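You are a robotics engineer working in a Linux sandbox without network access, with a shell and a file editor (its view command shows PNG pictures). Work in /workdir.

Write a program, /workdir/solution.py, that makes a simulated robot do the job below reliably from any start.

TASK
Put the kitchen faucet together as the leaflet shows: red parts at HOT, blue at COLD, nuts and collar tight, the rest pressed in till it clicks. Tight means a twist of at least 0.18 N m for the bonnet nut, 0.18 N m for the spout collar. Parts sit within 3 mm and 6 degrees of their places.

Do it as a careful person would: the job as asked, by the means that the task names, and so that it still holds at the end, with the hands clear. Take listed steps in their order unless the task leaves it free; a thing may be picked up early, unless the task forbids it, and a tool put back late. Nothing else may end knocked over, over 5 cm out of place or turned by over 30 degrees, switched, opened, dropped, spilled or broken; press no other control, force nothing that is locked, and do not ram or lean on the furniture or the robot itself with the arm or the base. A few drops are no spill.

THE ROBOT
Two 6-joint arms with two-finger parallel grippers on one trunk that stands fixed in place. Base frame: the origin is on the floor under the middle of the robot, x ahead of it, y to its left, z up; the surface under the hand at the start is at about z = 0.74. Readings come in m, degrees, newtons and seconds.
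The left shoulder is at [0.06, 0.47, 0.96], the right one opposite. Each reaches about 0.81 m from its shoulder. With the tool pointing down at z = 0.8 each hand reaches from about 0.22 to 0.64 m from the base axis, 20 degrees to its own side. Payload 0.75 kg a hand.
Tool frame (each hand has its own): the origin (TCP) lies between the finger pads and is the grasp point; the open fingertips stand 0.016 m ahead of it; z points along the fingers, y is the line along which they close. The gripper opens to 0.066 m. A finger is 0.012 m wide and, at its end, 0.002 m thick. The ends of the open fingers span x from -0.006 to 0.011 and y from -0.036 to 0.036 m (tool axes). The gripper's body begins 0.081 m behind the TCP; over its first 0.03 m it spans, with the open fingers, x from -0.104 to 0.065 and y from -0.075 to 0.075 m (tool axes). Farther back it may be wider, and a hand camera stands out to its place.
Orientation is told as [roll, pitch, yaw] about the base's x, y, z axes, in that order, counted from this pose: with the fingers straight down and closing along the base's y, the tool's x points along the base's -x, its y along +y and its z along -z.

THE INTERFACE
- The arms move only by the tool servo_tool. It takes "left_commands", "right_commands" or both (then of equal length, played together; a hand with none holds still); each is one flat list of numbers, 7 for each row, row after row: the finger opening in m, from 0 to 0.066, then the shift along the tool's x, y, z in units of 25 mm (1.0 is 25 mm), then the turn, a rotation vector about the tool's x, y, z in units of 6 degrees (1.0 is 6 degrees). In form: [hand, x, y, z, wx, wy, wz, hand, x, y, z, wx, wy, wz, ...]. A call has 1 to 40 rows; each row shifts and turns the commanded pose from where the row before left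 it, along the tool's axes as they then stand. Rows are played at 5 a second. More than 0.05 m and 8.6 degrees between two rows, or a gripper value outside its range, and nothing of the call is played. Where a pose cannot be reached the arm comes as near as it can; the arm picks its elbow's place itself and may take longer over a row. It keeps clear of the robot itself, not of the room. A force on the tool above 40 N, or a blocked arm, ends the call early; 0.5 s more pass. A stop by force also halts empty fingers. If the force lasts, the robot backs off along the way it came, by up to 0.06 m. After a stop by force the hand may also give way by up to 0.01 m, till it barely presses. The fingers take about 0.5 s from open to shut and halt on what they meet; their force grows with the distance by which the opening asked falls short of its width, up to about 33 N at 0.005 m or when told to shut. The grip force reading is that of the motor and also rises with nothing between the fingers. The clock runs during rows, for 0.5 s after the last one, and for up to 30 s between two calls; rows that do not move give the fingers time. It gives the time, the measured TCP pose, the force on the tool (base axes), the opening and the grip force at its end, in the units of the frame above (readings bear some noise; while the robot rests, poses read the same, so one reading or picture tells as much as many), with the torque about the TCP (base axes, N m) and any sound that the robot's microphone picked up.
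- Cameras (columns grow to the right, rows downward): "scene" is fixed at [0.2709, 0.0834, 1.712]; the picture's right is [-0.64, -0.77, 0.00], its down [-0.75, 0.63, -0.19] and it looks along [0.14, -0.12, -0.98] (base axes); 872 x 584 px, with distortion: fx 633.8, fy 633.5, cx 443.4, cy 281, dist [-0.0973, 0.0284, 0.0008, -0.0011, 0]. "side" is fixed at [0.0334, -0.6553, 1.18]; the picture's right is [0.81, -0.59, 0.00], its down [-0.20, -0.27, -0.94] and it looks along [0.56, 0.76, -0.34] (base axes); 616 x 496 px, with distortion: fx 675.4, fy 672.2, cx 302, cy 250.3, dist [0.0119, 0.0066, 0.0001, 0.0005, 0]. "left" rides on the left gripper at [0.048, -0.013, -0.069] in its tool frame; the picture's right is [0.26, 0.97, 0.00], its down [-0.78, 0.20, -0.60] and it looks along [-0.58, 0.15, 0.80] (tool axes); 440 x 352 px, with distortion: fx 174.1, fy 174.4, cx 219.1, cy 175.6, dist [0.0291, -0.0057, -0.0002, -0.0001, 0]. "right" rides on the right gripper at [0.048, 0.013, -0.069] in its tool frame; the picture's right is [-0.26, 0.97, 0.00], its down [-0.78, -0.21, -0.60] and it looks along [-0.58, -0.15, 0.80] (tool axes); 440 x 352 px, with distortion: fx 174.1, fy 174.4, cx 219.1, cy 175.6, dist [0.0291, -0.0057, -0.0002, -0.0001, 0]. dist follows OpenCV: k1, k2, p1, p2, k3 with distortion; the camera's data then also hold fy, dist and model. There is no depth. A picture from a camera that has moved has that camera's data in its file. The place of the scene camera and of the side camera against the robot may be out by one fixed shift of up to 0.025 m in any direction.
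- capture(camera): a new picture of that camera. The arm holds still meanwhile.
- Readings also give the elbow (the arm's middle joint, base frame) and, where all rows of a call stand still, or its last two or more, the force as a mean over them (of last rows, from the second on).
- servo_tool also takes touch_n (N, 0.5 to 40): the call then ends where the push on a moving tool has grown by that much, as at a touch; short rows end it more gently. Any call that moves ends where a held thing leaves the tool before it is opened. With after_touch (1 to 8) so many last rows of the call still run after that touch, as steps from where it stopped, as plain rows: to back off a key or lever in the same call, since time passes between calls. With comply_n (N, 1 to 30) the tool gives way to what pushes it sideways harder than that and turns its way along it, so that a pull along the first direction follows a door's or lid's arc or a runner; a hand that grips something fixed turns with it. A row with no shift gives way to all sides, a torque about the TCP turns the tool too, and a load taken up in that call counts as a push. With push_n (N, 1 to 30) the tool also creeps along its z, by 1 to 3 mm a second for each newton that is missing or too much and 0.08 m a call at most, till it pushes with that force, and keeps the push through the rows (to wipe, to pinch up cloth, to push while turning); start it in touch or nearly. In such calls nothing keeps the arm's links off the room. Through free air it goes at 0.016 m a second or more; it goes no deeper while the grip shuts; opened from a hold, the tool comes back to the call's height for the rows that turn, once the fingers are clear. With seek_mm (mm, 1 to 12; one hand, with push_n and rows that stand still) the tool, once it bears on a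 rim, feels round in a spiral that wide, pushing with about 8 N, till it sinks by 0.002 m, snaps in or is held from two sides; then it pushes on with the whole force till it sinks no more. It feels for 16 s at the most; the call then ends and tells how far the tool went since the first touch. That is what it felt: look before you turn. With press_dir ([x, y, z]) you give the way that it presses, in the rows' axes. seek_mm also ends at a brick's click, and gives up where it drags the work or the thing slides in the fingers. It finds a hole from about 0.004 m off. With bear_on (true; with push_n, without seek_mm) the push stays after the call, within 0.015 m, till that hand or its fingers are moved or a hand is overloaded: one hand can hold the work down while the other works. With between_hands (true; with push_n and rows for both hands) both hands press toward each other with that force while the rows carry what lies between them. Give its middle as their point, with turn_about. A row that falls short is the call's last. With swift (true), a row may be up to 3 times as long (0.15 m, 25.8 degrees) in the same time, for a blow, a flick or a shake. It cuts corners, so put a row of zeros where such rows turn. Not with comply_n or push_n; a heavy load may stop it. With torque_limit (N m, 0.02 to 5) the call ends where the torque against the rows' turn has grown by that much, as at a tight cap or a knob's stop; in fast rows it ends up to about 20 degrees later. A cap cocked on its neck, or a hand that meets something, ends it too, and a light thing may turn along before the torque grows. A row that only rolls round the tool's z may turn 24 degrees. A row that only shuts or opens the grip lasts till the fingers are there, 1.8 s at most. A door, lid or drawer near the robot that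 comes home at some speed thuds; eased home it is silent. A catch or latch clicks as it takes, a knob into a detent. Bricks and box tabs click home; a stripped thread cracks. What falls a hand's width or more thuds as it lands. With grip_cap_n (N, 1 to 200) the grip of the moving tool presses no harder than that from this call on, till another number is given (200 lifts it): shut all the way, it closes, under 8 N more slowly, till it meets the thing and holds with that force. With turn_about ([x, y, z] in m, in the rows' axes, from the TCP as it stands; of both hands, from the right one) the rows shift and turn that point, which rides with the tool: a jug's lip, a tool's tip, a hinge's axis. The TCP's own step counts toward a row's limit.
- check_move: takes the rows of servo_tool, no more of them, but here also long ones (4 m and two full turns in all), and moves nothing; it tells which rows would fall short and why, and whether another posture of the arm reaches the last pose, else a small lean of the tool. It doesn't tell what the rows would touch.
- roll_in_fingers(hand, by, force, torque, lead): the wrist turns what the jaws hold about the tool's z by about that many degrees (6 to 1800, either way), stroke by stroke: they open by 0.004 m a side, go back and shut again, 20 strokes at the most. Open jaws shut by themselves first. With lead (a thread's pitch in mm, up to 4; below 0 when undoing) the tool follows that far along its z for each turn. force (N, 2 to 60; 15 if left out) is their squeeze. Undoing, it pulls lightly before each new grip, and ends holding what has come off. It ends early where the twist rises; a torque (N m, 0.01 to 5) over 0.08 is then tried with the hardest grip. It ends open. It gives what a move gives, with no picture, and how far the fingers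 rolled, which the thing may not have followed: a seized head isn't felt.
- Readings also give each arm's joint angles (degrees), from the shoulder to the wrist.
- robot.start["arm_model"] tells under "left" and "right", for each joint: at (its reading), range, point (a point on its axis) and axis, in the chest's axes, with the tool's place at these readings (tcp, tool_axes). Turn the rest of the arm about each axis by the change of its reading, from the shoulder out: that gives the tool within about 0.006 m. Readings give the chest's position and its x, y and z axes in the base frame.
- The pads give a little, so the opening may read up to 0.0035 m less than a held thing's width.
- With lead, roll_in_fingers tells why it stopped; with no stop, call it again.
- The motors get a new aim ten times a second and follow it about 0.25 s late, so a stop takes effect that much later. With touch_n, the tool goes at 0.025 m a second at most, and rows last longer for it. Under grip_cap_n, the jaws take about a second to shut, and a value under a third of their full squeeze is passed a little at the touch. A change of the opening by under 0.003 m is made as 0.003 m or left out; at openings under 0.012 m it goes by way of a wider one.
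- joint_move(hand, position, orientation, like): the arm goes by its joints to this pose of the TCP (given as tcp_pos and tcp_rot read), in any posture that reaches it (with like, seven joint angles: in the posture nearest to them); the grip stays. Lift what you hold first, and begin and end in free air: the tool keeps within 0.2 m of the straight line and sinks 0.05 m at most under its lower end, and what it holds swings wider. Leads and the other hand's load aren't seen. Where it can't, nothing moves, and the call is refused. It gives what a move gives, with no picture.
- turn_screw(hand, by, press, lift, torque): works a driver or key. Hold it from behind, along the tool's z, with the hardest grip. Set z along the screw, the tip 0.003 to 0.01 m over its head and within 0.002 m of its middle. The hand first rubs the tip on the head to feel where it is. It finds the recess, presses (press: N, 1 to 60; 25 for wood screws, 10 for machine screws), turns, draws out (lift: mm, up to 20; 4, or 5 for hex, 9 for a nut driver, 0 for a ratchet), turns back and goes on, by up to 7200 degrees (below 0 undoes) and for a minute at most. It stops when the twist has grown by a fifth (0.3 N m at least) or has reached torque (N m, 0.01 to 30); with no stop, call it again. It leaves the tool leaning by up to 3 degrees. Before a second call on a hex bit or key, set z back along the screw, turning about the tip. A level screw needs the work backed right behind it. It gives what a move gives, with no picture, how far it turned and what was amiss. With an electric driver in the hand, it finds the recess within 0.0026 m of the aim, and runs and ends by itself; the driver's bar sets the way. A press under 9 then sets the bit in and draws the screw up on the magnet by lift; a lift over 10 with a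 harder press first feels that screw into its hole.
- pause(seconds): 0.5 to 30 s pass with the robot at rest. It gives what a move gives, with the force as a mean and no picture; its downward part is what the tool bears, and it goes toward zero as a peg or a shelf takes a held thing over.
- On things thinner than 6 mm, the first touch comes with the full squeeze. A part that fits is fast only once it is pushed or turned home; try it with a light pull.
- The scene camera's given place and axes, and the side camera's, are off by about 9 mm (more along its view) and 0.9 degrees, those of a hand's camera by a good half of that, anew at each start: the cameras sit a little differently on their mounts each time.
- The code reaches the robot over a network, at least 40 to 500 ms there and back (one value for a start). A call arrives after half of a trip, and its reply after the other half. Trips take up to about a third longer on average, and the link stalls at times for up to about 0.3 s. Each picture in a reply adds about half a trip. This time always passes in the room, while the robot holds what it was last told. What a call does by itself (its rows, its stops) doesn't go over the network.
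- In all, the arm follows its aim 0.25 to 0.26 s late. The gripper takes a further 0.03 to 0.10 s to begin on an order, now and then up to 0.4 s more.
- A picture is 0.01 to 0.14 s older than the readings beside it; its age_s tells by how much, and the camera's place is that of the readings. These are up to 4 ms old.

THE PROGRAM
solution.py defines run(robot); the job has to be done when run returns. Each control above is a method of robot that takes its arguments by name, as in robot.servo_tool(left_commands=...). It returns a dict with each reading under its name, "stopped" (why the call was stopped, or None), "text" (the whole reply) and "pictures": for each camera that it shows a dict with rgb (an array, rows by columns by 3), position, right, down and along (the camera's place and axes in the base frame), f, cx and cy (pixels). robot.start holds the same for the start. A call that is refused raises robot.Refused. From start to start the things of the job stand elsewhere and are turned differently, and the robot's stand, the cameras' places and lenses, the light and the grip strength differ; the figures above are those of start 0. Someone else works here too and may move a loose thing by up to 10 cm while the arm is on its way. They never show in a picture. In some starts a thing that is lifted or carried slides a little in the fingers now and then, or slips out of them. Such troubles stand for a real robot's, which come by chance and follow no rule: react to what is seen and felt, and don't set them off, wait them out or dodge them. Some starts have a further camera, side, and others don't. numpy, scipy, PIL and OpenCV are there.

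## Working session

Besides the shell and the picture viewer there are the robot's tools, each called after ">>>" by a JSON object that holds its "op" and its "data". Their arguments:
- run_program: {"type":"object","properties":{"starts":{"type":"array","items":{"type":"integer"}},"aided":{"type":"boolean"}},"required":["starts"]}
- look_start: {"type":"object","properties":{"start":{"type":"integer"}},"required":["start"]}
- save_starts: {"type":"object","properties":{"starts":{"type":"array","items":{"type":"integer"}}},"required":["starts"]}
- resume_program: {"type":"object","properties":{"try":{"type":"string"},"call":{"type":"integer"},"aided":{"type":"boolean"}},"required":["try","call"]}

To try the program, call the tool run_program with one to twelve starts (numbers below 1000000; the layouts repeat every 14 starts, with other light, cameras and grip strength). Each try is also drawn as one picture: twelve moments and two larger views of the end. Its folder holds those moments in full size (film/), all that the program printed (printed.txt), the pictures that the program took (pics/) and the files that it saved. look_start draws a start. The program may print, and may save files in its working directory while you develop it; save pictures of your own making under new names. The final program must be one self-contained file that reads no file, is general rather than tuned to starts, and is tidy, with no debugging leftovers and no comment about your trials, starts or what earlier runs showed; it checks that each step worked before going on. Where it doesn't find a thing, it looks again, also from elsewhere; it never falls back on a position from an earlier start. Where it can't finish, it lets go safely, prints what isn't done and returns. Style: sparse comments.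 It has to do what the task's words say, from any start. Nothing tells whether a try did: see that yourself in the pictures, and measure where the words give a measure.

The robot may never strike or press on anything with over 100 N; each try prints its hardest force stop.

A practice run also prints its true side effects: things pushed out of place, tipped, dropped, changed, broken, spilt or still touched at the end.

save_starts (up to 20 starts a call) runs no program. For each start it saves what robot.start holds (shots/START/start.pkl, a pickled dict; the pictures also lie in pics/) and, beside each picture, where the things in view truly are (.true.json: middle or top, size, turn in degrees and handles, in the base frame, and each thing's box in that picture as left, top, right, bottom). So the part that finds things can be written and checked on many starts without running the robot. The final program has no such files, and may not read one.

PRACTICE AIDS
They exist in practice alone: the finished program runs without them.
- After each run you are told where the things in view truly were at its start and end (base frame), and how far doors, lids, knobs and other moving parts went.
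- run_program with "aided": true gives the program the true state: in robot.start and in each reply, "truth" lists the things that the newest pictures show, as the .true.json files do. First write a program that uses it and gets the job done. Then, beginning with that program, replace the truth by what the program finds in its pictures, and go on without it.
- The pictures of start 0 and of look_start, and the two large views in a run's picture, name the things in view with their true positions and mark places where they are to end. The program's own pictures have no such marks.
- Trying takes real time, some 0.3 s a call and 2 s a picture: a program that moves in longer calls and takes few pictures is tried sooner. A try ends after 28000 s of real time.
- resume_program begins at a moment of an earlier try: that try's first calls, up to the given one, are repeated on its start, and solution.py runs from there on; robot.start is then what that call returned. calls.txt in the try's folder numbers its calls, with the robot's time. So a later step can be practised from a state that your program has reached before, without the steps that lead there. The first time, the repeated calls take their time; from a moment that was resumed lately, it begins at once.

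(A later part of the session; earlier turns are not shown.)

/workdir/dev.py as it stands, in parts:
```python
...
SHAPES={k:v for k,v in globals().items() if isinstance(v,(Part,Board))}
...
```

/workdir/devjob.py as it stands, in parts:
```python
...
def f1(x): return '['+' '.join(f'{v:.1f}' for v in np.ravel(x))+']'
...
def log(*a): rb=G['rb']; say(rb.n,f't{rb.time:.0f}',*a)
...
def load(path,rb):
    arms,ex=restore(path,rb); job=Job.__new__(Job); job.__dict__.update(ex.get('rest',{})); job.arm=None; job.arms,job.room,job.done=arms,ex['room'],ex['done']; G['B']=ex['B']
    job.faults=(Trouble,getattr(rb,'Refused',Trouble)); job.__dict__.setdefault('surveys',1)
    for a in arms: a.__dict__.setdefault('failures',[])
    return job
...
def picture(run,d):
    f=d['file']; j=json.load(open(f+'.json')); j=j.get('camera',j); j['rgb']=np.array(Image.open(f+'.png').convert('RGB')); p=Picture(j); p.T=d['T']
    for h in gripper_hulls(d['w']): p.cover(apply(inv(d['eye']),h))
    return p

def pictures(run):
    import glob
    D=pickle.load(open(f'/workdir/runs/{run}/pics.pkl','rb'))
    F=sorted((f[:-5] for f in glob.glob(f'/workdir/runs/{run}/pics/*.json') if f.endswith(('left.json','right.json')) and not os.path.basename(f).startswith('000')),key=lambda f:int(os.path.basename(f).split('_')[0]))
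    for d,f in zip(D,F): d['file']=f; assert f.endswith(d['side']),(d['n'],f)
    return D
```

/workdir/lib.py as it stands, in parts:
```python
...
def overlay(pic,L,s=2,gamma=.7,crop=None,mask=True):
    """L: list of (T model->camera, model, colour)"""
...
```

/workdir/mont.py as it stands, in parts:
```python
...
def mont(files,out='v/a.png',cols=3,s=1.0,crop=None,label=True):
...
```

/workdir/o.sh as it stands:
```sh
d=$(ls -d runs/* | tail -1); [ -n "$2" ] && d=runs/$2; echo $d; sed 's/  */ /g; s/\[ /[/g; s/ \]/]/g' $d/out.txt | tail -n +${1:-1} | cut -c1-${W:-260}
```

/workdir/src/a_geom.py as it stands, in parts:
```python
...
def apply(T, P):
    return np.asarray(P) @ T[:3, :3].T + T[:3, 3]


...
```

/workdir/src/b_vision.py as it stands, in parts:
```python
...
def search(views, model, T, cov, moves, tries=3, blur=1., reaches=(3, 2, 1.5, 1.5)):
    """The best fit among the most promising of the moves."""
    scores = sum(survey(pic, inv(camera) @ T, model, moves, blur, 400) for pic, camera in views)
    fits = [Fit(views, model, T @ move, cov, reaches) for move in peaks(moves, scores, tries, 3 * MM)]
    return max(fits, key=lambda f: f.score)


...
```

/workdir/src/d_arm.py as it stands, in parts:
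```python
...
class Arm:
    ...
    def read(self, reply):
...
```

```bash
cd /workdir && ls runs | tail -14 && W=170 sh o.sh 1 029_start54 | grep -E "STEP|CHECK|TROUBLE|FINAL|SLID|SEEK|snap|GAVE" | cut -c1-220
```

```text
027_start51
028_start44
029_start52
029_start53
029_start54
029_start55
029_start56
029_start57
029_start58
029_start59
029_start60
029_start61
029_start62
029_start64
39 t90 STEP 0 spout bushing cpu 28
53 t148 inspect-SLID reg[-0.0 0.2 -0.1] q 0.50 s 37 d [-1.2 -0.2 3.0 0.1 1.3 -0.0] w 25.5 foot[-0.3 1.1 14.2] tilt[1.4 1.1] | true-est [-0.4 -1.2 0.8] yaw -40 tilt 1
83 t187 CHECK spout bushing reg[-0.0 0.1 0.1] rise -0.7 q 0.75 yaw -45.0 | true-est [0.3 -1.0 0.0] yaw -44 tilt 0
83 t187 STEP 1 red cartridge cpu 42
129 t257 CHECK red cartridge reg[0.1 0.1 -0.1] rise 0.6 q 0.56 yaw -15.0 | true-est [0.1 0.4 0.0] yaw -20 tilt 0
129 t257 STEP 2 blue cartridge cpu 47
181 t348 CHECK blue cartridge reg[0.0 -0.1 0.1] rise 0.1 q 0.72 yaw -89.9 | true-est [0.5 -0.4 0.0] yaw 265 tilt 0
181 t348 STEP 3 spout collar cpu 57
357 t661 CHECK spout collar reg- rise 1.0 q 0.64 yaw -0.0 | true-est [0.3 -0.0 0.3] yaw -37 tilt 0
357 t661 STEP 4 bonnet nut cpu 64
379 t717 SEEK l F[7.1 -4.3 0.4] Mz -0.11 w 34.5 foot[0.5 0.1 -5.7] tilt[-1.3 0.9] []
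499 t949 CHECK bonnet nut reg- rise 0.8 q 0.42 yaw 0.0 | true-est [0.1 0.4 0.0] yaw -39 tilt 0
499 t949 STEP 5 bonnet nut cpu 71
645 t1222 CHECK bonnet nut reg[-0.0 0.2 -0.0] rise 0.4 q 0.71 yaw 0.0 | true-est [0.5 -0.4 0.0] yaw -19 tilt 0
645 t1222 TROUBLE Trouble the fingers missed the bonnet nut
656 t1242 TROUBLE Trouble stopped in row 4 (right hand): the force on the tool passed its limit at 40 N (the readings are from after the stop); the commanded pose is now 
675 t1278 CHECK bonnet nut reg[-0.3 -0.2 -0.7] rise -0.3 q 0.75 yaw 0.0 | true-est [0.5 -0.4 0.0] yaw -32 tilt 0
675 t1278 STEP 6 spout cpu 84
757 t1419 push 24 r F[1.2 0.9 19.2] Mz 0.00 w 17.1 foot[-1.7 -2.0 -28.9] tilt[0.9 0.1] yaw 0.1 snap
761 t1426 CHECK spout reg[-0.1 -0.2 -0.2] rise -3.7 q 0.83 yaw 1.7 | true-est [1.8 -0.0 0.0] yaw 1 tilt 0
761 t1426 STEP 7 cross handle cpu 101
773 t1449 inspect-SLID reg- q 0.55 s 56 d [-0.8 -0.1 -2.8 0.2 -5.4 0.8] w 28.2 foot[-174.5 13.0 -57.3] tilt[-2.9 4.0] yaw -13.6 | true-est [-1.1 4.2 -5.7] yaw -13 tilt 5
787 t1477 push 16 l F[9.9 -9.1 16.8] Mz 0.07 w 27.9 foot[0.0 -0.5 15.2] tilt[-0.0 0.0] yaw 0.0 snap
791 t1483 CHECK cross handle reg[0.1 0.1 -0.2] rise 1.3 q 0.58 yaw -2.6 | true-est [0.1 0.4 0.3] yaw 1 tilt 0
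791 t1483 STEP 8 cross handle cpu 107
806 t1508 inspect-SLID reg[-0.0 -0.3 0.1] q 0.46 s 47 d [0.4 0.0 -2.0 0.1 -13.7 0.1] w 25.2 foot[-153.3 -84.4 -54.5] tilt[-5.7 -11.7] yaw 17.6 | true-est [0.0 -2.4 -10.5]
814 t1522 inspect-SLID reg[-0.1 -0.2 0.3] q 0.61 s 61 d [0.8 0.2 -0.5 0.4 3.2 2.6] w 25.2 foot[-2.3 -1.9 30.7] tilt[2.3 2.3] yaw -2.9 | true-est [3.8 1.5 -2.7] yaw -1 til
824 t1540 SEEK it sank and bears again, or is held fro r F[-6.5 -4.7 -3.5] Mz -0.06 w 25.2 foot[-3.1 -2.6 20.2] tilt[0.6 -0.0] yaw 0.4 []
826 t1543 push 4 r F[6.0 4.4 10.3] Mz 0.04 w 25.2 foot[-2.7 -2.1 17.0] tilt[0.7 0.5] yaw 0.4 snap
830 t1549 CHECK cross handle reg[-0.0 0.0 -0.2] rise 0.5 q 0.65 yaw -1.0 | true-est [0.5 -0.4 0.3] yaw 2 tilt 0
830 t1549 STEP 9 red button cpu 110
859 t1596 push 12 l F[13.4 -9.8 14.4] Mz -0.07 w 17.4 foot[-0.1 0.5 41.8] tilt[-0.3 0.2] snap
863 t1601 CHECK red button reg[-0.4 0.2 0.0] rise -0.8 q 0.79 yaw -15.0 | true-est [0.1 0.4 -0.3] yaw -20 tilt 0
863 t1601 STEP 10 blue button cpu 115
891 t1654 TROUBLE Trouble stopped in row 3 (right hand): the force on the tool passed its limit at 44 N (the readings are from after the stop); the commanded pose is now 
894 t1658 inspect-SLID reg[-0.0 -0.2 -0.2] q 0.46 s 9 d [-4.1 -0.0 -5.5 0.0 -0.0 -0.0] w 17.1 foot[2.4 1.8 75.2] tilt[-0.2 -0.1] | true-est [3.1 0.8 -3.2] yaw -45 tilt 8
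917 t1690 TROUBLE Trouble stopped in row 3 (right hand): the force on the tool passed its limit at 40 N (the readings are from after the stop); the commanded pose is now 
920 t1695 inspect-SLID reg[0.1 -0.1 0.1] q 0.50 s 9 d [-0.6 -0.1 -4.3 -0.0 0.0 0.0] w 17.1 foot[-0.2 -0.2 70.4] tilt[-0.3 -0.2] | true-est [3.7 3.8 -7.4] yaw -14 tilt 22
947 t1730 TROUBLE Trouble stopped in row 3 (right hand): the force on the tool passed its limit at 42 N (the readings are from after the stop); the commanded pose is now 
970 t1762 TROUBLE Trouble stopped in row 3 (right hand): the force on the tool passed its limit at 41 N (the readings are from after the stop); the commanded pose is now 
990 t1794 TROUBLE Trouble stopped in row 4 (right hand): the force on the tool passed its limit at 42 N (the readings are from after the stop); the commanded pose is now 
1007 t1821 TROUBLE Trouble stopped in row 3 (right hand): the force on the tool passed its limit at 42 N (the readings are from after the stop); the commanded pose is now
1032 t1860 TROUBLE Trouble stopped in row 2 (right hand): the force on the tool passed its limit at 41 N (the readings are from after the stop); the commanded pose is now
1035 t1864 inspect-SLID reg[-0.1 -0.3 -0.2] q 0.47 s 9 d [4.3 0.1 -5.7 0.0 -0.0 -0.0] w 17.1 foot[-1.3 -6.5 62.4] tilt[0.8 1.0] | true-est [-2.2 11.0 -11.4] yaw 31 tilt 2
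1065 t1905 GAVE UP gave up on the blue button
FINAL spout bushing 
FINAL red cartridge | true-est [0.1 0.4 0.0] yaw -20 tilt 0
FINAL blue cartridge | true-est [0.5 -0.4 0.0] yaw 265 tilt 0
FINAL spout collar | true-est [0.3 -0.0 0.3] yaw -36 tilt 0
FINAL bonnet nut | true-est [0.1 0.4 0.0] yaw -39 tilt 0
FINAL bonnet nut | true-est [0.5 -0.4 0.0] yaw -32 tilt 0
FINAL spout | true-est [1.8 -0.0 0.0] yaw 1 tilt 0
FINAL cross handle | true-est [0.1 0.4 0.3] yaw 1 tilt 0
FINAL cross handle | true-est [0.5 -0.4 0.3] yaw 2 tilt 0
FINAL red button | true-est [0.1 0.4 -0.3] yaw -20 tilt 0
FINAL blue button | true-est [-1.5 11.6 1.7] yaw 32 tilt 26
```

```bash
cd /workdir && cat t42.py t46.py tev.py ed.py dev.py lib.py
```

```text
from devjob import *
run=sys.argv[1]; ns=[int(x) for x in sys.argv[2].split(',')]; s=float(sys.argv[3]) if len(sys.argv)>3 else 2
crop=eval(sys.argv[4]) if len(sys.argv)>4 else None
D=pictures(run); ims=[]
for d in D:
    if d['n'] in ns:
        p=picture(run,d); L=[(inv(p.T)@T,SHAPES[k],(0,255,0)) for k,T in d['L']]
        im=overlay(p,L,int(s),crop=crop); cv2.putText(im,f"{d['n']} {d['tag']}",(5,15),0,.5,(0,255,255),1); ims.append(im)
mont(ims,cols=int(sys.argv[5]) if len(sys.argv)>5 else 2)
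from devjob import *
class R: pass
run,ck=sys.argv[1],sys.argv[2]; ns=[int(x) for x in sys.argv[3].split(',')]
job=load(f'runs/{run}/ck_{ck}.pkl',R()); L=pickle.load(open(f'runs/{run}/log.pkl','rb'))
for n,name,k,r in L:
    if n in ns and 'left_joint angles' in r:
        print(n,name,str(r.get('stopped'))[:70],{a:b for a,b in r.items() if a not in('text','truth','stopped') and not a.startswith(('left','right','chest'))})
        for a in job.arms:
            a.read(r); T=a.tool; P=apply(T,gripper_points(a.width)); g=job.room.gaps(P); i=g.argmin()
            print('  ',a.side,f1(T[:3,3]*1000),'q',f1(np.degrees(a.q)),'F',f1(a.force),'gap',f1(g[i]*1000),'pt',f1(gripper_points(a.width)[i]*1000),'at',f1(P[i]*1000),'elbow',r[a.side+'_elbow'])
"""lists jumps in the true places that happen while no hand is near, and stops/sounds"""
import pickle,sys,numpy as np,glob
def events(run):
    L=pickle.load(open(f'{run}/log.pkl','rb')); last={}; tcp={}; w={}
    for n,name,k,r in L:
        for s in('left','right'):
            if s+'_tcp_pos' in r: tcp[s]=np.array(r[s+'_tcp_pos']); w[s]=r[s+'_width']
        if r.get('stopped') or (r.get('heard') and r['heard']!='snap'): print(' ',n,r.get('time'),'stopped:',str(r.get('stopped'))[:150],'heard:',r.get('heard'))
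        cur={}
        for t in r.get('truth') or []: cur.setdefault(t['name'],[]).append(t)
        for nm,ts in cur.items():
            old=last.get(nm,[])
            if len(ts)>=len(old):
                for t in ts:
                    if len(old)==len(ts) and len(tcp)==2:
                        o=min(old,key=lambda o:np.linalg.norm(np.subtract(o['centre'],t['centre'])))
                        d=np.subtract(t['centre'],o['centre']); near=min(np.linalg.norm(p-t['centre']) for p in tcp.values())
                        if np.linalg.norm(d)>.006 and near>(.1 if 'goose' in nm else .04): print(' ',n,r.get('time'),nm,o['centre'],'->',t['centre'],'tilt',t['tilt'],'yaw',o['yaw'],t['yaw'],f'near {near:.2f}')
                last[nm]=ts
for run in sorted(glob.glob('/workdir/runs/'+sys.argv[1]+'*')):
    try: print(run.split('/')[-1]); events(run)
    except Exception as e: print('  ',repr(e)[:80])
def sub(f,*pairs):
    s=open(f).read()
    for a,b in zip(pairs[::2],pairs[1::2]):
        assert s.count(a)==1,(f,a,s.count(a)); s=s.replace(a,b)
    open(f,'w').write(s)
def between(f,a,b,new):
    s=open(f).read(); assert s.count(a)==1,(a,s.count(a)); i=s.index(a); j=s.index(b,i+1) if b else len(s); open(f,'w').write(s[:i]+new+s[j:])
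from lib import *
import os,traceback
class Proxy:
    def __init__(s,robot): s._r=robot; s.start=robot.start; s.Refused=robot.Refused; s.n=0; s.log=[]; s.truth=robot.start.get('truth'); s.time=0
    def __getattr__(s,name):
        def f(**k):
            s.n+=1
            r=getattr(s._r,name)(**k)
            if r.get('truth'): s.truth=r['truth']
            s.time=r.get('time',s.time)
            s.log.append((s.n,name,k,{a:b for a,b in r.items() if a not in('pictures',)}))
            return r
        return f
LOG=[None]
def say(*a):
    if LOG[0] is None: LOG[0]=open('out.txt','w')
    print(*a,file=LOG[0],flush=True)
def extras(r): return {k:str(v)[:110] for k,v in r.items() if not k.startswith(('left_','right_','chest','text','truth','pictures','time','stops so','stopped in')) and 'joints allow' not in k and v is not None}
def show(a,tag='',goal=None):
    T=a.tool; say(a.robot.n,f't{a.robot.time:.0f}',tag,a.side[0],'p',(T[:3,3]*1000).round(1) if goal is None else (a.miss(goal)*S6).round(1),'F',a.force.round(1),'M',a.torque.round(2),'w',round(a.width*1000,1),a.squeeze,'lag',np.degrees(a.q-a.aim).round(1),extras(a.reply) or '')
SHAPES={k:v for k,v in globals().items() if isinstance(v,(Part,Board))}
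class P(pickle.Pickler):
    def persistent_id(s,o): return next((k for k,v in SHAPES.items() if v is o),None)
class U(pickle.Unpickler):
    def persistent_load(s,k): return SHAPES[k]
    def find_class(s,m,n):
        if n in('Proxy','Robot') or m=='__main__': return type('Stub',(),{})
        return super().find_class(m,n)
def checkpoint(name,arms,**extra):
    rb=arms[0].robot
    P(open(f'ck_{name}.pkl','wb')).dump((rb.n,[{k:v for k,v in a.__dict__.items() if k!='robot'} for a in arms],extra)); say('CHECKPOINT',name,rb.n)
def restore(path,rb):
    n,ds,extra=U(open(path,'rb')).load(); rb.n=n; arms=[]
    for d in ds: a=Arm.__new__(Arm); a.__dict__.update(d); a.robot=rb; arms.append(a); a.__dict__.setdefault('load',np.zeros(6))
    return arms,extra
SHOTS=[]
def keep(pic,a,tag,**k): SHOTS.append(dict(tag=tag,side=a.side if a else None,pic=slim(pic),tool=a.tool if a else None,eye=a.eye if a else None,w=a.width if a else None,truth=a.robot.truth if a else None,**k))
def slim(pic): d=dict(pic.__dict__); d.pop('known',0); d['rgb']=d['rgb'].astype(np.float16); d['free']=d['free'].copy(); return d
def fat(d): p=Picture.__new__(Picture); p.__dict__.update(d); p.rgb=p.rgb.astype(np.float32); return p
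def shots(run):
    S=pickle.load(open(f'/workdir/runs/{run}/shots.pkl','rb'))
    for s in S: s['pic']=fat(s['pic'])
    return S
def harness(f):
    def run(robot):
        rb=Proxy(robot); LOG[0]=None; SHOTS.clear()
        try: f(rb)
        except Exception: say(traceback.format_exc()); print(traceback.format_exc()[-600:])
        finally: pickle.dump(SHOTS,open('shots.pkl','wb')); pickle.dump(rb.log,open('log.pkl','wb'))
    return run
import glob as _g
for _f in sorted(_g.glob('/workdir/src/*.py')): exec(compile(open(_f).read(),_f,'exec'))
import pickle,sys,time
from mont import mont
np.set_printoptions(precision=2,suppress=True,linewidth=190)
S6=np.r_[[1000]*3,[1/DEG]*3]
def overlay(pic,L,s=2,gamma=.7,crop=None,mask=True):
    """L: list of (T model->camera, model, colour)"""
    im=cv2.resize((255*(np.clip(pic.rgb[...,::-1],0,255)/255.)**gamma).astype(np.uint8),None,fx=s,fy=s,interpolation=cv2.INTER_CUBIC)
    if mask:
        cs=cv2.findContours(cv2.resize(1-pic.free,None,fx=s,fy=s,interpolation=cv2.INTER_NEAREST),cv2.RETR_LIST,cv2.CHAIN_APPROX_SIMPLE)[0]; cv2.drawContours(im,cs,-1,(255,128,0),1)
    for T,model,col in L:
        E=model(inv(T)[:3,3]); u,n,ok=pic.project(T,E)
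        for p in u[ok]: cv2.circle(im,tuple(np.round(((p+.5)*s-.5)*16).astype(int).tolist()),12,col,-1,cv2.LINE_AA,4)
    if crop is not None: im=im[crop[1]*s:crop[3]*s,crop[0]*s:crop[2]*s]
    return im
```

```bash
cd /workdir && W=190 sh o.sh 1 029_start54 | awk '/STEP 10/,/^920/' ; W=190 sh o.sh 1 029_start54 | awk '/^6[0-9][0-9] /' | head -40
```

```text
863 t1601 STEP 10 blue button cpu 115
863 t1601 pick right blue button [-166.3 6.8 740.0] az 60 lean 20 strain 0.4
864 t1609 way r 20 rows 63 nodes 18 edges 0.8s toll 0.2
866 t1615 locate reg[-0.1 0.1 0.0] q 0.91 s 36 alt [0.1 0.0] d [-0.1 1.0 -0.0] | true-est [0.4 -0.2 -0.0] yaw -19 tilt 0
868 t1617 locate reg[0.1 0.1 -0.1] q 0.91 s 36 alt [] d [0.0 -0.2 -0.0] | true-est [0.5 0.0 -0.1] yaw -19 tilt 0
870 t1620 locate reg[-0.0 0.1 0.0] q 0.91 s 36 alt [] d [0.1 0.0 -0.0] | true-est [0.4 0.0 -0.1] yaw -19 tilt 0
871 t1622 grip r F[-0.7 -2.0 2.1] Mz 0.05 w 17.1 32.7 
874 t1625 inspect reg[-0.1 -0.1 -0.1] q 0.96 s 22 d [-2.1 0.1 -0.8 -0.0 -0.1 0.0] w 17.1 foot[-163.3 8.8 -54.9] tilt[-0.6 -0.1] | true-est [0.6 0.8 -1.1] yaw -18 tilt 1
874 t1625 way r 19 rows 122 nodes 49 edges 1.8s toll 0.7
876 t1633 inspect reg[-0.1 -1.3 0.9] q 0.72 s 17 d [-0.1 -0.0 0.1 -0.0 0.1 -0.0] w 17.1 foot[1.2 -3.0 63.3] tilt[0.1 0.0] | true-est [2.3 0.6 -1.3] yaw -33 tilt 0
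879 t1636 inspect reg[-0.3 0.3 -0.2] q 0.66 s 15 d [0.2 -0.0 0.1 0.0 -0.0 -0.0] w 17.1 foot[0.0 -0.4 50.0] tilt[-0.1 0.2] | true-est [2.5 0.9 -1.0] yaw -33 tilt 1
880 t1638 push 0 r F[-2.0 -1.0 5.2] Mz -0.03 w 17.1 foot[1.4 1.2 48.0] tilt[-0.4 -0.2] 
881 t1640 push 4 r F[4.4 5.4 10.1] Mz -0.08 w 17.1 foot[1.3 1.1 48.0] tilt[-0.2 -0.4] 
882 t1641 push 8 r F[-2.0 -2.6 9.1] Mz 0.02 w 17.1 foot[1.1 0.9 48.0] tilt[-0.2 -0.2] 
883 t1643 push 12 r F[0.2 0.6 14.8] Mz -0.10 w 17.1 foot[0.4 0.0 47.7] tilt[-0.1 0.1] 
884 t1644 push 16 r F[3.7 3.4 19.6] Mz -0.05 w 17.4 foot[-2.9 -3.0 44.5] tilt[0.8 0.7] 
885 t1646 push 20 r F[-1.1 -1.8 21.8] Mz -0.01 w 17.1 foot[-3.0 -3.1 44.4] tilt[0.8 0.7] 
886 t1647 push 24 r F[-1.7 -2.8 24.1] Mz -0.13 w 17.1 foot[-2.9 -3.2 44.3] tilt[0.8 0.7] 
887 t1648 push 28 r F[-3.4 -3.3 26.2] Mz 0.03 w 17.1 foot[-3.1 -3.4 44.1] tilt[0.9 0.7] 
888 t1650 push 32 r F[5.2 3.9 28.8] Mz 0.03 w 17.1 foot[-3.7 -3.7 43.2] tilt[1.1 0.8] 
889 t1651 push 36 r F[6.2 4.9 32.2] Mz -0.12 w 17.4 foot[-4.1 -4.6 38.2] tilt[1.4 1.2] 
891 t1654 TROUBLE Trouble stopped in row 3 (right hand): the force on the tool passed its limit at 44 N (the readings are from after the stop); the commanded pose is now the measured one
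892 t1656 push 0 r F[0.1 1.0 -5.2] Mz 0.01 w 17.1 foot[-2.8 -3.8 73.1] tilt[1.3 1.5] 
894 t1658 inspect-SLID reg[-0.0 -0.2 -0.2] q 0.46 s 9 d [-4.1 -0.0 -5.5 0.0 -0.0 -0.0] w 17.1 foot[2.4 1.8 75.2] tilt[-0.2 -0.1] | true-est [3.1 0.8 -3.2] yaw -45 tilt 8
900 t1666 inspect reg[0.2 0.2 -0.1] q 0.60 s 11 d [0.2 0.1 -0.2 0.0 -0.1 -0.0] w 17.1 foot[-1.2 0.6 50.1] tilt[-0.0 0.0] | true-est [3.7 1.0 -3.1] yaw -45 tilt 7
905 t1672 inspect reg[-0.1 -0.2 0.0] q 0.62 s 12 d [0.0 0.0 0.0 0.0 -0.0 -0.0] w 17.1 foot[0.8 -0.3 48.8] tilt[-0.2 -0.2] | true-est [3.7 0.8 -2.8] yaw -45 tilt 8
906 t1674 push 0 r F[0.0 -1.3 4.3] Mz 0.05 w 17.1 foot[0.8 -0.1 48.8] tilt[-0.4 -0.0] 
907 t1675 push 4 r F[7.5 4.9 9.9] Mz 0.06 w 17.1 foot[0.7 -0.1 48.8] tilt[-0.4 -0.1] 
908 t1677 push 8 r F[1.3 -1.7 10.4] Mz -0.01 w 17.1 foot[0.3 -0.2 48.8] tilt[-0.2 -0.1] 
909 t1678 push 12 r F[2.1 2.1 14.4] Mz -0.04 w 17.1 foot[-0.1 -0.3 48.7] tilt[-0.1 -0.1] 
910 t1680 push 16 r F[8.3 6.1 19.2] Mz -0.02 w 17.1 foot[-1.0 -0.5 48.2] tilt[0.1 0.0] 
911 t1681 push 20 r F[8.6 7.2 24.3] Mz -0.06 w 17.1 foot[-1.9 -1.1 47.5] tilt[0.3 0.2] 
912 t1683 push 24 r F[4.2 5.1 26.1] Mz -0.04 w 17.1 foot[-4.2 -2.4 45.0] tilt[0.9 0.7] 
913 t1684 push 28 r F[4.2 3.9 28.9] Mz -0.11 w 17.1 foot[-4.3 -2.6 44.8] tilt[1.0 0.6] 
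914 t1686 push 32 r F[-1.3 -1.0 29.1] Mz -0.01 w 17.1 foot[-4.4 -2.8 44.6] tilt[1.1 0.7] 
915 t1687 push 36 r F[3.5 4.2 35.6] Mz -0.05 w 17.1 foot[-4.6 -3.0 44.5] tilt[1.1 0.7] 
917 t1690 TROUBLE Trouble stopped in row 3 (right hand): the force on the tool passed its limit at 40 N (the readings are from after the stop); the commanded pose is now the measured one
918 t1692 push 0 r F[-0.4 -0.3 -5.3] Mz -0.06 w 17.1 foot[-7.2 -3.1 77.5] tilt[1.5 1.0] 
920 t1695 inspect-SLID reg[0.1 -0.1 0.1] q 0.50 s 9 d [-0.6 -0.1 -4.3 -0.0 0.0 0.0] w 17.1 foot[-0.2 -0.2 70.4] tilt[-0.3 -0.2] | true-est [3.7 3.8 -7.4] yaw -14 tilt 22
609 t1154 stroke 6 11 11 12 11 r F[3.7 3.4 -2.8] Mz 0.11 w 35.1
618 t1171 stroke 10 12 11 12 13 r F[11.2 9.2 0.0] Mz 0.13 w 36.9
628 t1189 stroke 9 10 12 8 14 r F[-7.1 -5.6 -0.6] Mz 0.14 w 37.2
638 t1208 stroke 10 8 9 9 37 r F[-1.4 -2.4 0.0] Mz 0.37 w 34.5
645 t1222 CHECK bonnet nut reg[-0.0 0.2 -0.0] rise 0.4 q 0.71 yaw 0.0 | true-est [0.5 -0.4 0.0] yaw -19 tilt 0
645 t1222 TROUBLE Trouble the fingers missed the bonnet nut
645 t1222 strokes right 0.0 [99. -1.]
656 t1242 TROUBLE Trouble stopped in row 4 (right hand): the force on the tool passed its limit at 40 N (the readings are from after the stop); the commanded pose is now the measured one
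658 t1246 stroke 31 47 19 r F[7.3 5.6 -0.1] Mz 0.19 w 27.9
658 t1246 strokes right 0.0 [99. 39.]
658 t1246 way r 16 rows 39 nodes 5 edges 0.6s toll 1.1
668 t1266 stroke 50 48 36 r F[-3.7 -3.4 -0.1] Mz 0.36 w 34.8
673 t1276 stroke 89 61 r F[1.4 -0.1 0.5] Mz 0.61 w 37.2
675 t1278 CHECK bonnet nut reg[-0.3 -0.2 -0.7] rise -0.3 q 0.75 yaw 0.0 | true-est [0.5 -0.4 0.0] yaw -32 tilt 0
675 t1278 STEP 6 spout cpu 84
675 t1278 pick left blue button [45.9 226.6 753.0] az -45 lean 0 strain 3.5
678 t1295 locate reg- q 0.77 s 31 alt [0.3 0.0] d [-2.6 0.4 0.0] | true-est [-0.5 0.0 -0.0] yaw -4 tilt 0
680 t1297 locate reg- q 0.79 s 32 alt [] d [0.1 -0.2 -0.0] | true-est [-0.5 0.2 0.0] yaw -4 tilt 0
682 t1299 locate reg- q 0.78 s 31 alt [] d [0.2 0.2 -0.0] | true-est [-0.7 -0.0 0.0] yaw -4 tilt 0
683 t1301 grip l F[-7.7 4.1 3.3] Mz -0.03 w 17.1 33.1 
686 t1305 inspect reg- q 0.77 s 15 d [0.8 -0.1 0.2 0.0 0.0 0.0] w 17.1 foot[41.7 126.2 -43.9] tilt[0.2 -0.1] | true-est [-0.8 -0.7 -0.1] yaw -4 tilt 0
686 t1305 set_down [-166.7 7.4 740.0]
686 t1305 way l 16 rows 56 nodes 3 edges 0.5s toll 0.1
688 t1310 inspect reg[-0.1 -0.1 0.2] q 0.83 s 17 d [0.1 -0.1 0.1 0.0 0.0 0.0] w 17.1 foot[-166.9 8.3 -66.7] tilt[0.2 -0.4] | true-est [1.2 -0.7 -1.3] yaw -19 tilt 1
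693 t1321 set down
693 t1321 pick right spout [74.4 -193.5 742.0] az 81 lean 45 strain 3.0
694 t1327 way r 27 rows 76 nodes 10 edges 0.8s toll 0.0
696 t1334 locate reg[-0.0 0.0 0.4] q 0.79 s 100 alt [5.6 4.8] d [1.4 -0.5 0.8] | true-est [-0.9 -1.1 -0.0] yaw 5 tilt 1
698 t1337 locate reg[0.1 0.1 -0.1] q 0.86 s 80 alt [] d [-0.6 -1.0 -1.9] | true-est [-0.4 -0.1 0.0] yaw 5 tilt 1
```

```bash
cd /workdir && cat > t51.py <<'E'
import glob,re,collections
S=collections.defaultdict(list)
for f in sorted(glob.glob('runs/02[5-9]*/out.txt')+glob.glob('runs/03*/out.txt')):
    step=None
    for l in open(f):
        m=re.search(r'STEP (\d+) (.*) cpu',l)
        if m: step=m.group(2)
        m=re.search(r'push (\d+) . F\[(.*?)\].*foot\[(.*?)\].*snap',l)
        if m: S[step].append((f.split('/')[1][-2:],int(m.group(1)),round(float(m.group(2).split()[2]))))
        elif 'snap' in l: S[step].append((f.split('/')[1][-2:],'seek' if 'SEEK' in l else '?'))
for k,v in S.items(): print(k,' '.join(':'.join(map(str,x)) for x in v))
E
python t51.py; rm -f v/*.png; python t42.py 029_start54 874,876,879,900 3 "(130,80,330,260)" 2
```

```text
spout 29:24:20 31:24:22 41:28:22 42:28:25 43:32:29 44:16:16 45:28:26 46:28:26 47:20:19 48:32:24 49:28:23 50:28:23 51:24:24 52:16:18 53:20:17 54:24:19 55:32:27 56:24:23 57:16:15 58:32:28 59:28:25 60:20:19 62:12:8
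cross handle 29:8:9 29:16:15 31:28:22 31:16:14 43:20:26 43:20:19 44:16:17 44:24:29 45:24:21 45:20:20 46:24:22 46:16:16 47:8:12 47:32:26 48:12:14 48:20:21 50:16:16 50:20:20 52:16:18 52:12:14 53:4:10 53:24:23 54:16:17 54:4:10 55:20:19 55:20:22 56:28:26 56:0:1 57:12:14 57:28:24 58:28:24 58:16:16 59:16:15 59:16:20 60:24:28 60:16:16 62:28:26 62:20:21
red button 29:8:8 43:4:6 44:12:11 45:8:11 46:16:14 47:8:10 48:8:10 50:8:9 52:12:12 53:4:6 54:12:14 55:8:11 56:8:6 57:8:12 58:8:9 59:8:8 60:8:10 62:8:9
blue button 29:8:11 43:4:3 44:12:12 45:8:9 46:4:7 47:12:16 48:4:4 52:4:5 53:8:9 55:16:15 56:8:9 57:8:6 58:20:20 59:8:10 60:16:12 62:8:9
```

View /workdir/v/a.png

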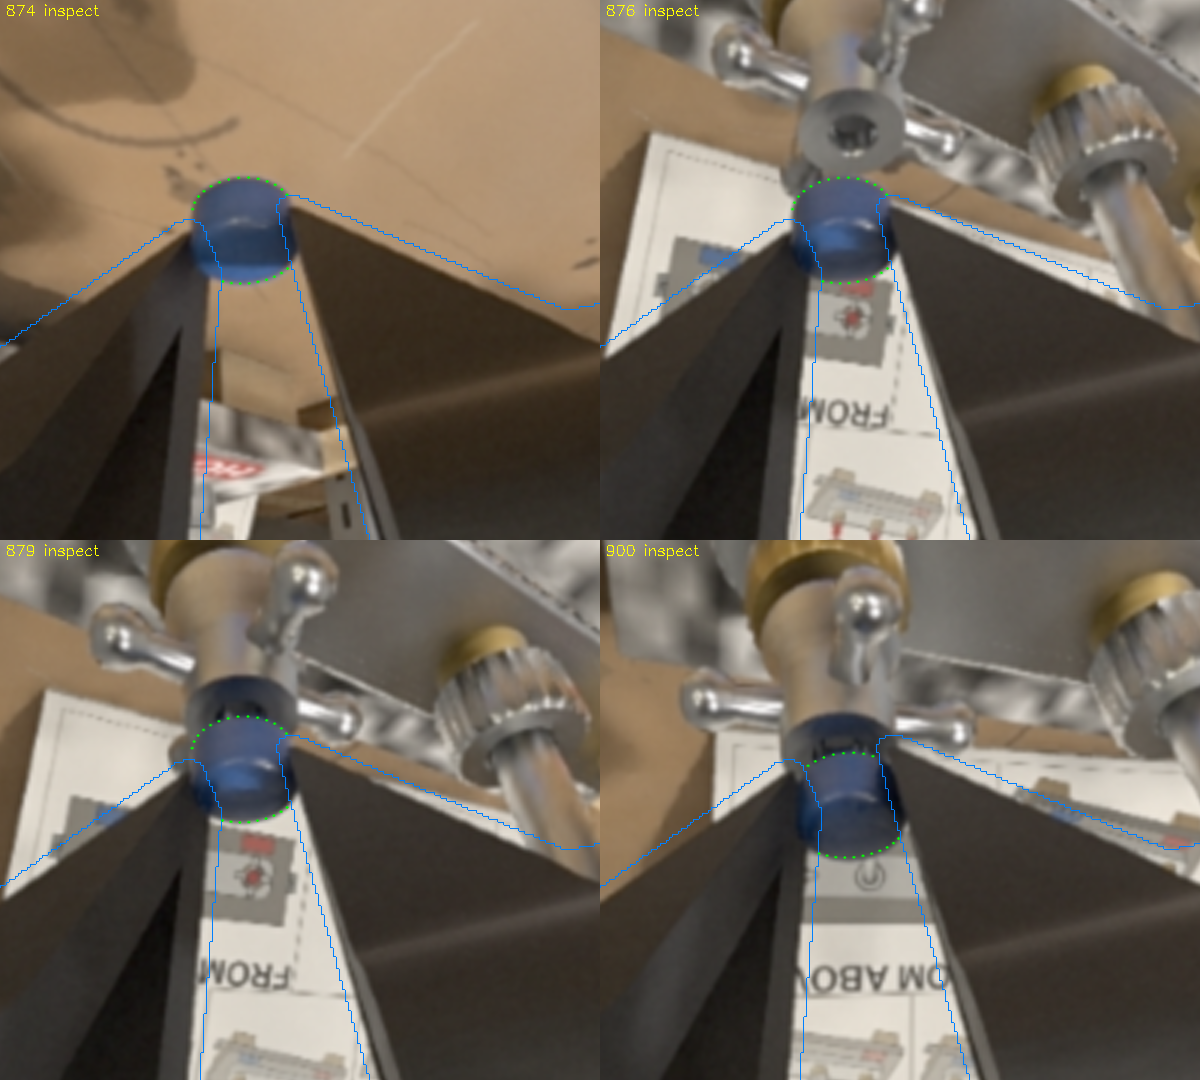

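```bash
cd /workdir && cat > t52.py <<'E'
from devjob import *
class R: pass
run,ck=sys.argv[1],sys.argv[2]; ns=[int(x) for x in sys.argv[3].split(',')]
job=load(f'runs/{run}/ck_{ck}.pkl',R()); D=pictures(run); ims=[]
for d in D:
    if d['n'] in ns:
        p=picture(run,d); L=[(inv(p.T)@T,SHAPES[k],(0,255,0)) for k,T in d['L']]+[(inv(p.T),job.room.faucet,(0,255,255))]
        im=overlay(p,L,int(sys.argv[4]) if len(sys.argv)>4 else 2,crop=eval(sys.argv[5]) if len(sys.argv)>5 else None); cv2.putText(im,f"{d['n']} {d['tag']}",(5,15),0,.5,(0,255,255),1); ims.append(im)
mont(ims,cols=2)
E
rm -f v/*.png; python t52.py 029_start54 10 876,879 2
```

```text
(no output)
```

View /workdir/v/a.png

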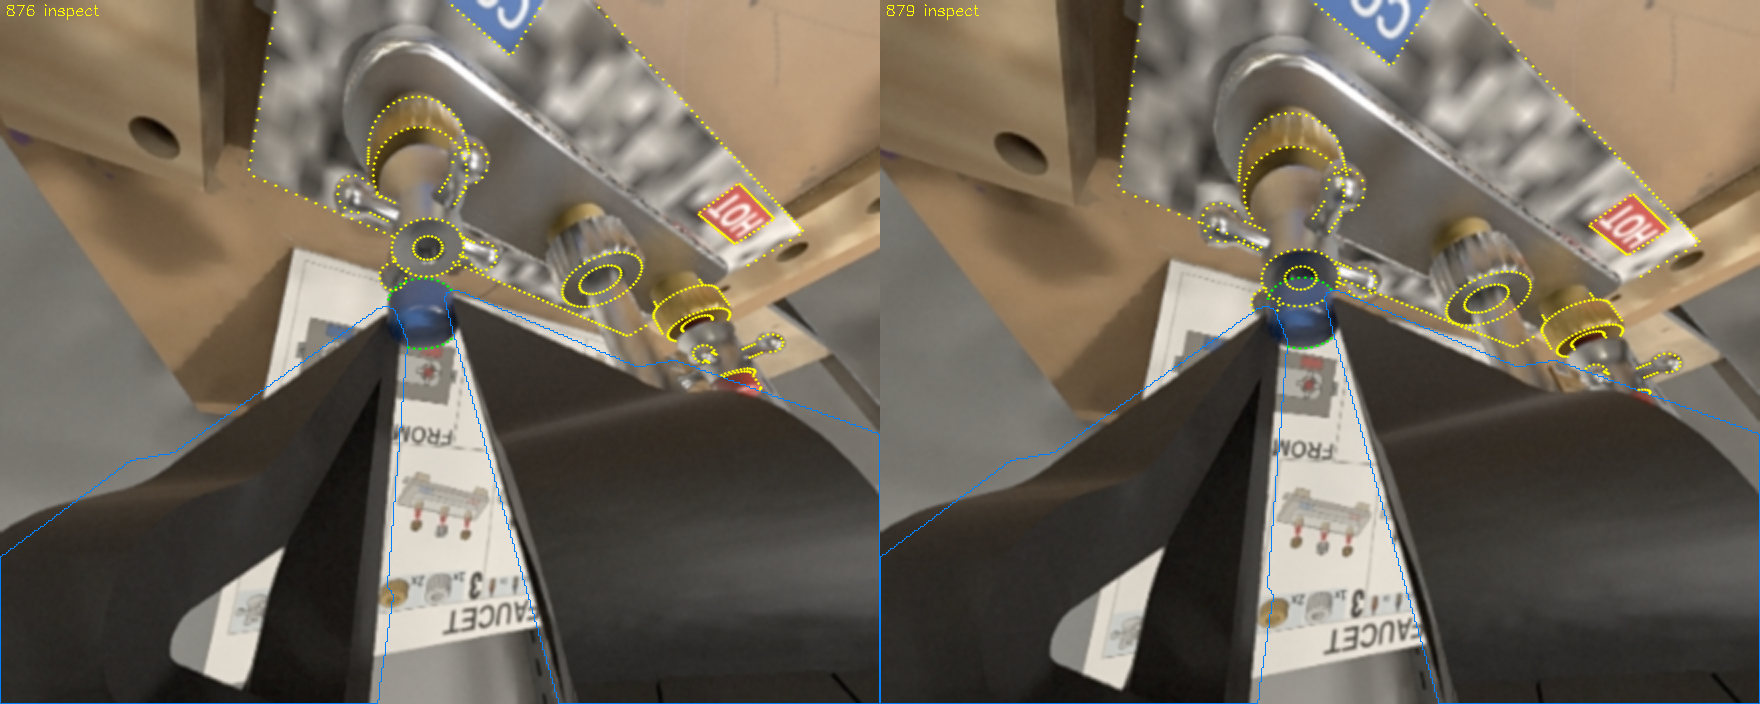

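```bash
cd /workdir && cat > t53.py <<'E'
from devjob import *
class R: pass
run,ck=sys.argv[1],sys.argv[2]; a0,a1=int(sys.argv[3]),int(sys.argv[4]); port=eval(sys.argv[5]) if len(sys.argv)>5 else MIDDLE
job=load(f'runs/{run}/ck_{ck}.pkl',R()); L=pickle.load(open(f'runs/{run}/log.pkl','rb'))
for n,name,k,r in L:
    if a0<=n<=a1:
        side='left' if 'left_commands' in k or k.get('hand')=='left' or k.get('camera')=='left' else 'right'
        a=job.arms[side=='right']
        if name=='capture': print(n,name,k); continue
        a.read(r); T=a.tool; c=k.get(side+'_commands',[0])
        print(n,name[:5],side[0],len(c)//7,f'o{c[-7]*1000:.0f}' if len(c)>6 else '','pad',f1((apply(T,PAD)-port-PORT_TOP*UP)*1000),f'az {np.degrees(np.arctan2(-T[0,1],T[1,1])):.0f} lean {np.degrees(np.arccos(-T[2,2])):.0f}','q',np.degrees(a.q).round().astype(int),'F',f1(a.force),f'Mz {a.torque[2]:.2f} w {a.width*1000:.1f}',str(r.get('stopped') or '')[:60],r.get('heard') or '')
E
python t53.py 029_start54 6 628 660 COLD
```

```text
628 servo r 0  pad [2.2 3.5 8.9] az -1 lean 1 q [40 60 32 -3 89 42] F [-2.7 -2.5 -1.4] Mz 0.03 w 54.3  
629 servo r 0  pad [2.7 1.6 2.6] az 99 lean 1 q [ 41  59  34  -3  87 -58] F [14.2 12.6 -1.4] Mz -0.10 w 54.3  
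630 servo r 0  pad [1.7 0.9 4.3] az 99 lean 0 q [ 41  59  34  -3  88 -58] F [-2.5 -1.3 -4.0] Mz -0.09 w 54.3  
631 servo r 0  pad [3.1 3.1 10.7] az 99 lean 1 q [ 41  59  32  -3  88 -58] F [4.1 3.4 -1.8] Mz -0.03 w 54.3  
632 servo r 0  pad [-1.2 8.1 10.6] az 100 lean 1 q [ 41  59  32  -3  89 -58] F [-3.8 -2.8 -1.0] Mz -0.14 w 34.5  
633 servo r 0  pad [2.0 7.9 10.4] az 79 lean 1 q [ 41  60  32  -3  88 -38] F [-15.8 -10.7 1.5] Mz 0.10 w 34.5  
634 servo r 0  pad [4.5 6.9 10.2] az 59 lean 2 q [ 41  60  30  -3  89 -19] F [8.6 8.8 7.9] Mz 0.08 w 34.5  
635 servo r 0  pad [6.3 4.7 10.2] az 39 lean 2 q [40 60 30 -3 89  1] F [-2.1 0.5 0.3] Mz 0.09 w 34.5  
636 servo r 0  pad [7.4 2.4 10.1] az 19 lean 2 q [40 60 31 -3 88 21] F [2.8 2.3 -0.4] Mz 0.09 w 34.5  
637 servo r 0  pad [7.2 0.1 9.8] az -1 lean 1 q [40 59 32 -3 88 41] F [-1.4 -2.4 0.0] Mz 0.37 w 34.5  
638 servo r 0  pad [3.8 3.7 7.3] az -1 lean 1 q [40 59 33 -3 88 42] F [13.7 11.1 -0.1] Mz 0.02 w 53.7  
639 servo r 0  pad [4.8 1.5 4.2] az 99 lean 1 q [ 40  60  32  -3  88 -59] F [16.3 14.4 -1.6] Mz -0.08 w 53.7  
640 servo r 0  pad [3.1 2.9 6.4] az 99 lean 0 q [ 41  60  32  -3  89 -59] F [-2.6 -2.3 -3.9] Mz -0.07 w 53.7  
641 servo r 0  pad [4.8 4.5 12.4] az 99 lean 1 q [ 41  60  31  -3  89 -59] F [-5.1 -4.6 -2.7] Mz -0.05 w 53.7  
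642 servo r 0  pad [-0.7 13.5 14.5] az 100 lean 1 q [ 42  60  30  -3  89 -58] F [-2.2 -0.5 -1.4] Mz -0.10 w 0.0  
643 servo r 0  pad [2.1 8.4 15.2] az 100 lean 1 q [ 41  60  30  -3  90 -59] F [-3.4 -2.4 -1.8] Mz -0.09 w 54.3  
644 servo r 0  pad [3.1 11.5 53.2] az 100 lean 2 q [ 41  62  19  -3  98 -59] F [-1.5 -2.4 0.2] Mz 0.02 w 54.3  
645 capture {'camera': 'right'}
646 servo r 0  pad [2.5 4.3 35.1] az 99 lean 1 q [ 41  60  26  -3  94 -58] F [15.0 13.9 -1.2] Mz 0.10 w 54.3  
647 servo r 0  pad [3.6 3.1 7.2] az 99 lean 1 q [ 41  59  33  -3  88 -58] F [15.9 14.6 -2.2] Mz -0.06 w 54.3  
648 capture {'camera': 'right'}
649 servo r 0  pad [3.6 2.6 9.7] az 99 lean 1 q [ 41  59  32  -3  88 -59] F [-3.9 -3.2 -2.8] Mz -0.12 w 54.3  
650 servo r 0  pad [3.9 1.4 7.0] az 99 lean 1 q [ 40  60  32  -3  89 -59] F [-9.3 -7.2 1.2] Mz -0.07 w 54.3  
651 servo r 0  pad [-0.0 2.8 3.6] az 100 lean 1 q [ 41  60  32  -3  89 -59] F [0.5 1.7 4.2] Mz -0.17 w 35.7  
652 servo r 0  pad [0.7 6.2 3.0] az 80 lean 1 q [ 41  60  32  -3  88 -39] F [-2.0 0.1 2.8] Mz 0.31 w 35.7  
653 servo r 0  pad [5.7 10.0 3.6] az 61 lean 2 q [ 41  61  31  -3  87 -19] F [2.7 3.3 -1.0] Mz 0.47 w 32.7  
654 servo r 0  pad [12.6 10.0 3.9] az 39 lean 4 q [40 61 30 -3 86  1] F [7.3 5.6 -0.1] Mz 0.19 w 27.9  
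655 servo r 0  pad [19.0 9.8 4.4] az 23 lean 5 q [40 61 31 -3 85 17] F [-5.7 -5.6 -5.9] Mz 0.08 w 19.8 stopped in row 4 (right hand): the force on the tool passed  
656 joint r 0  pad [23.5 9.2 5.8] az 23 lean 6 q [40 60 31 -3 83 17] F [17.1 12.9 0.1] Mz 0.04 w 0.0  
657 servo r 0  pad [21.7 9.4 7.3] az 23 lean 6 q [40 60 31 -3 84 17] F [7.9 5.9 -0.1] Mz 0.06 w 12.0  
658 servo r 0  pad [20.4 8.8 44.7] az 23 lean 6 q [40 59 27 -3 89 17] F [7.7 5.4 -3.4] Mz 0.01 w 12.0  
659 servo r 0  pad [-0.2 -0.0 31.5] az 99 lean 0 q [ 41  58  31  -3  92 -58] F [3.6 3.7 1.8] Mz -0.05 w 53.7  
660 servo r 0  pad [-1.1 -0.2 3.0] az 99 lean 1 q [ 41  58  37  -3  86 -58] F [-4.3 -3.6 1.2] Mz -0.07 w 53.7  
```

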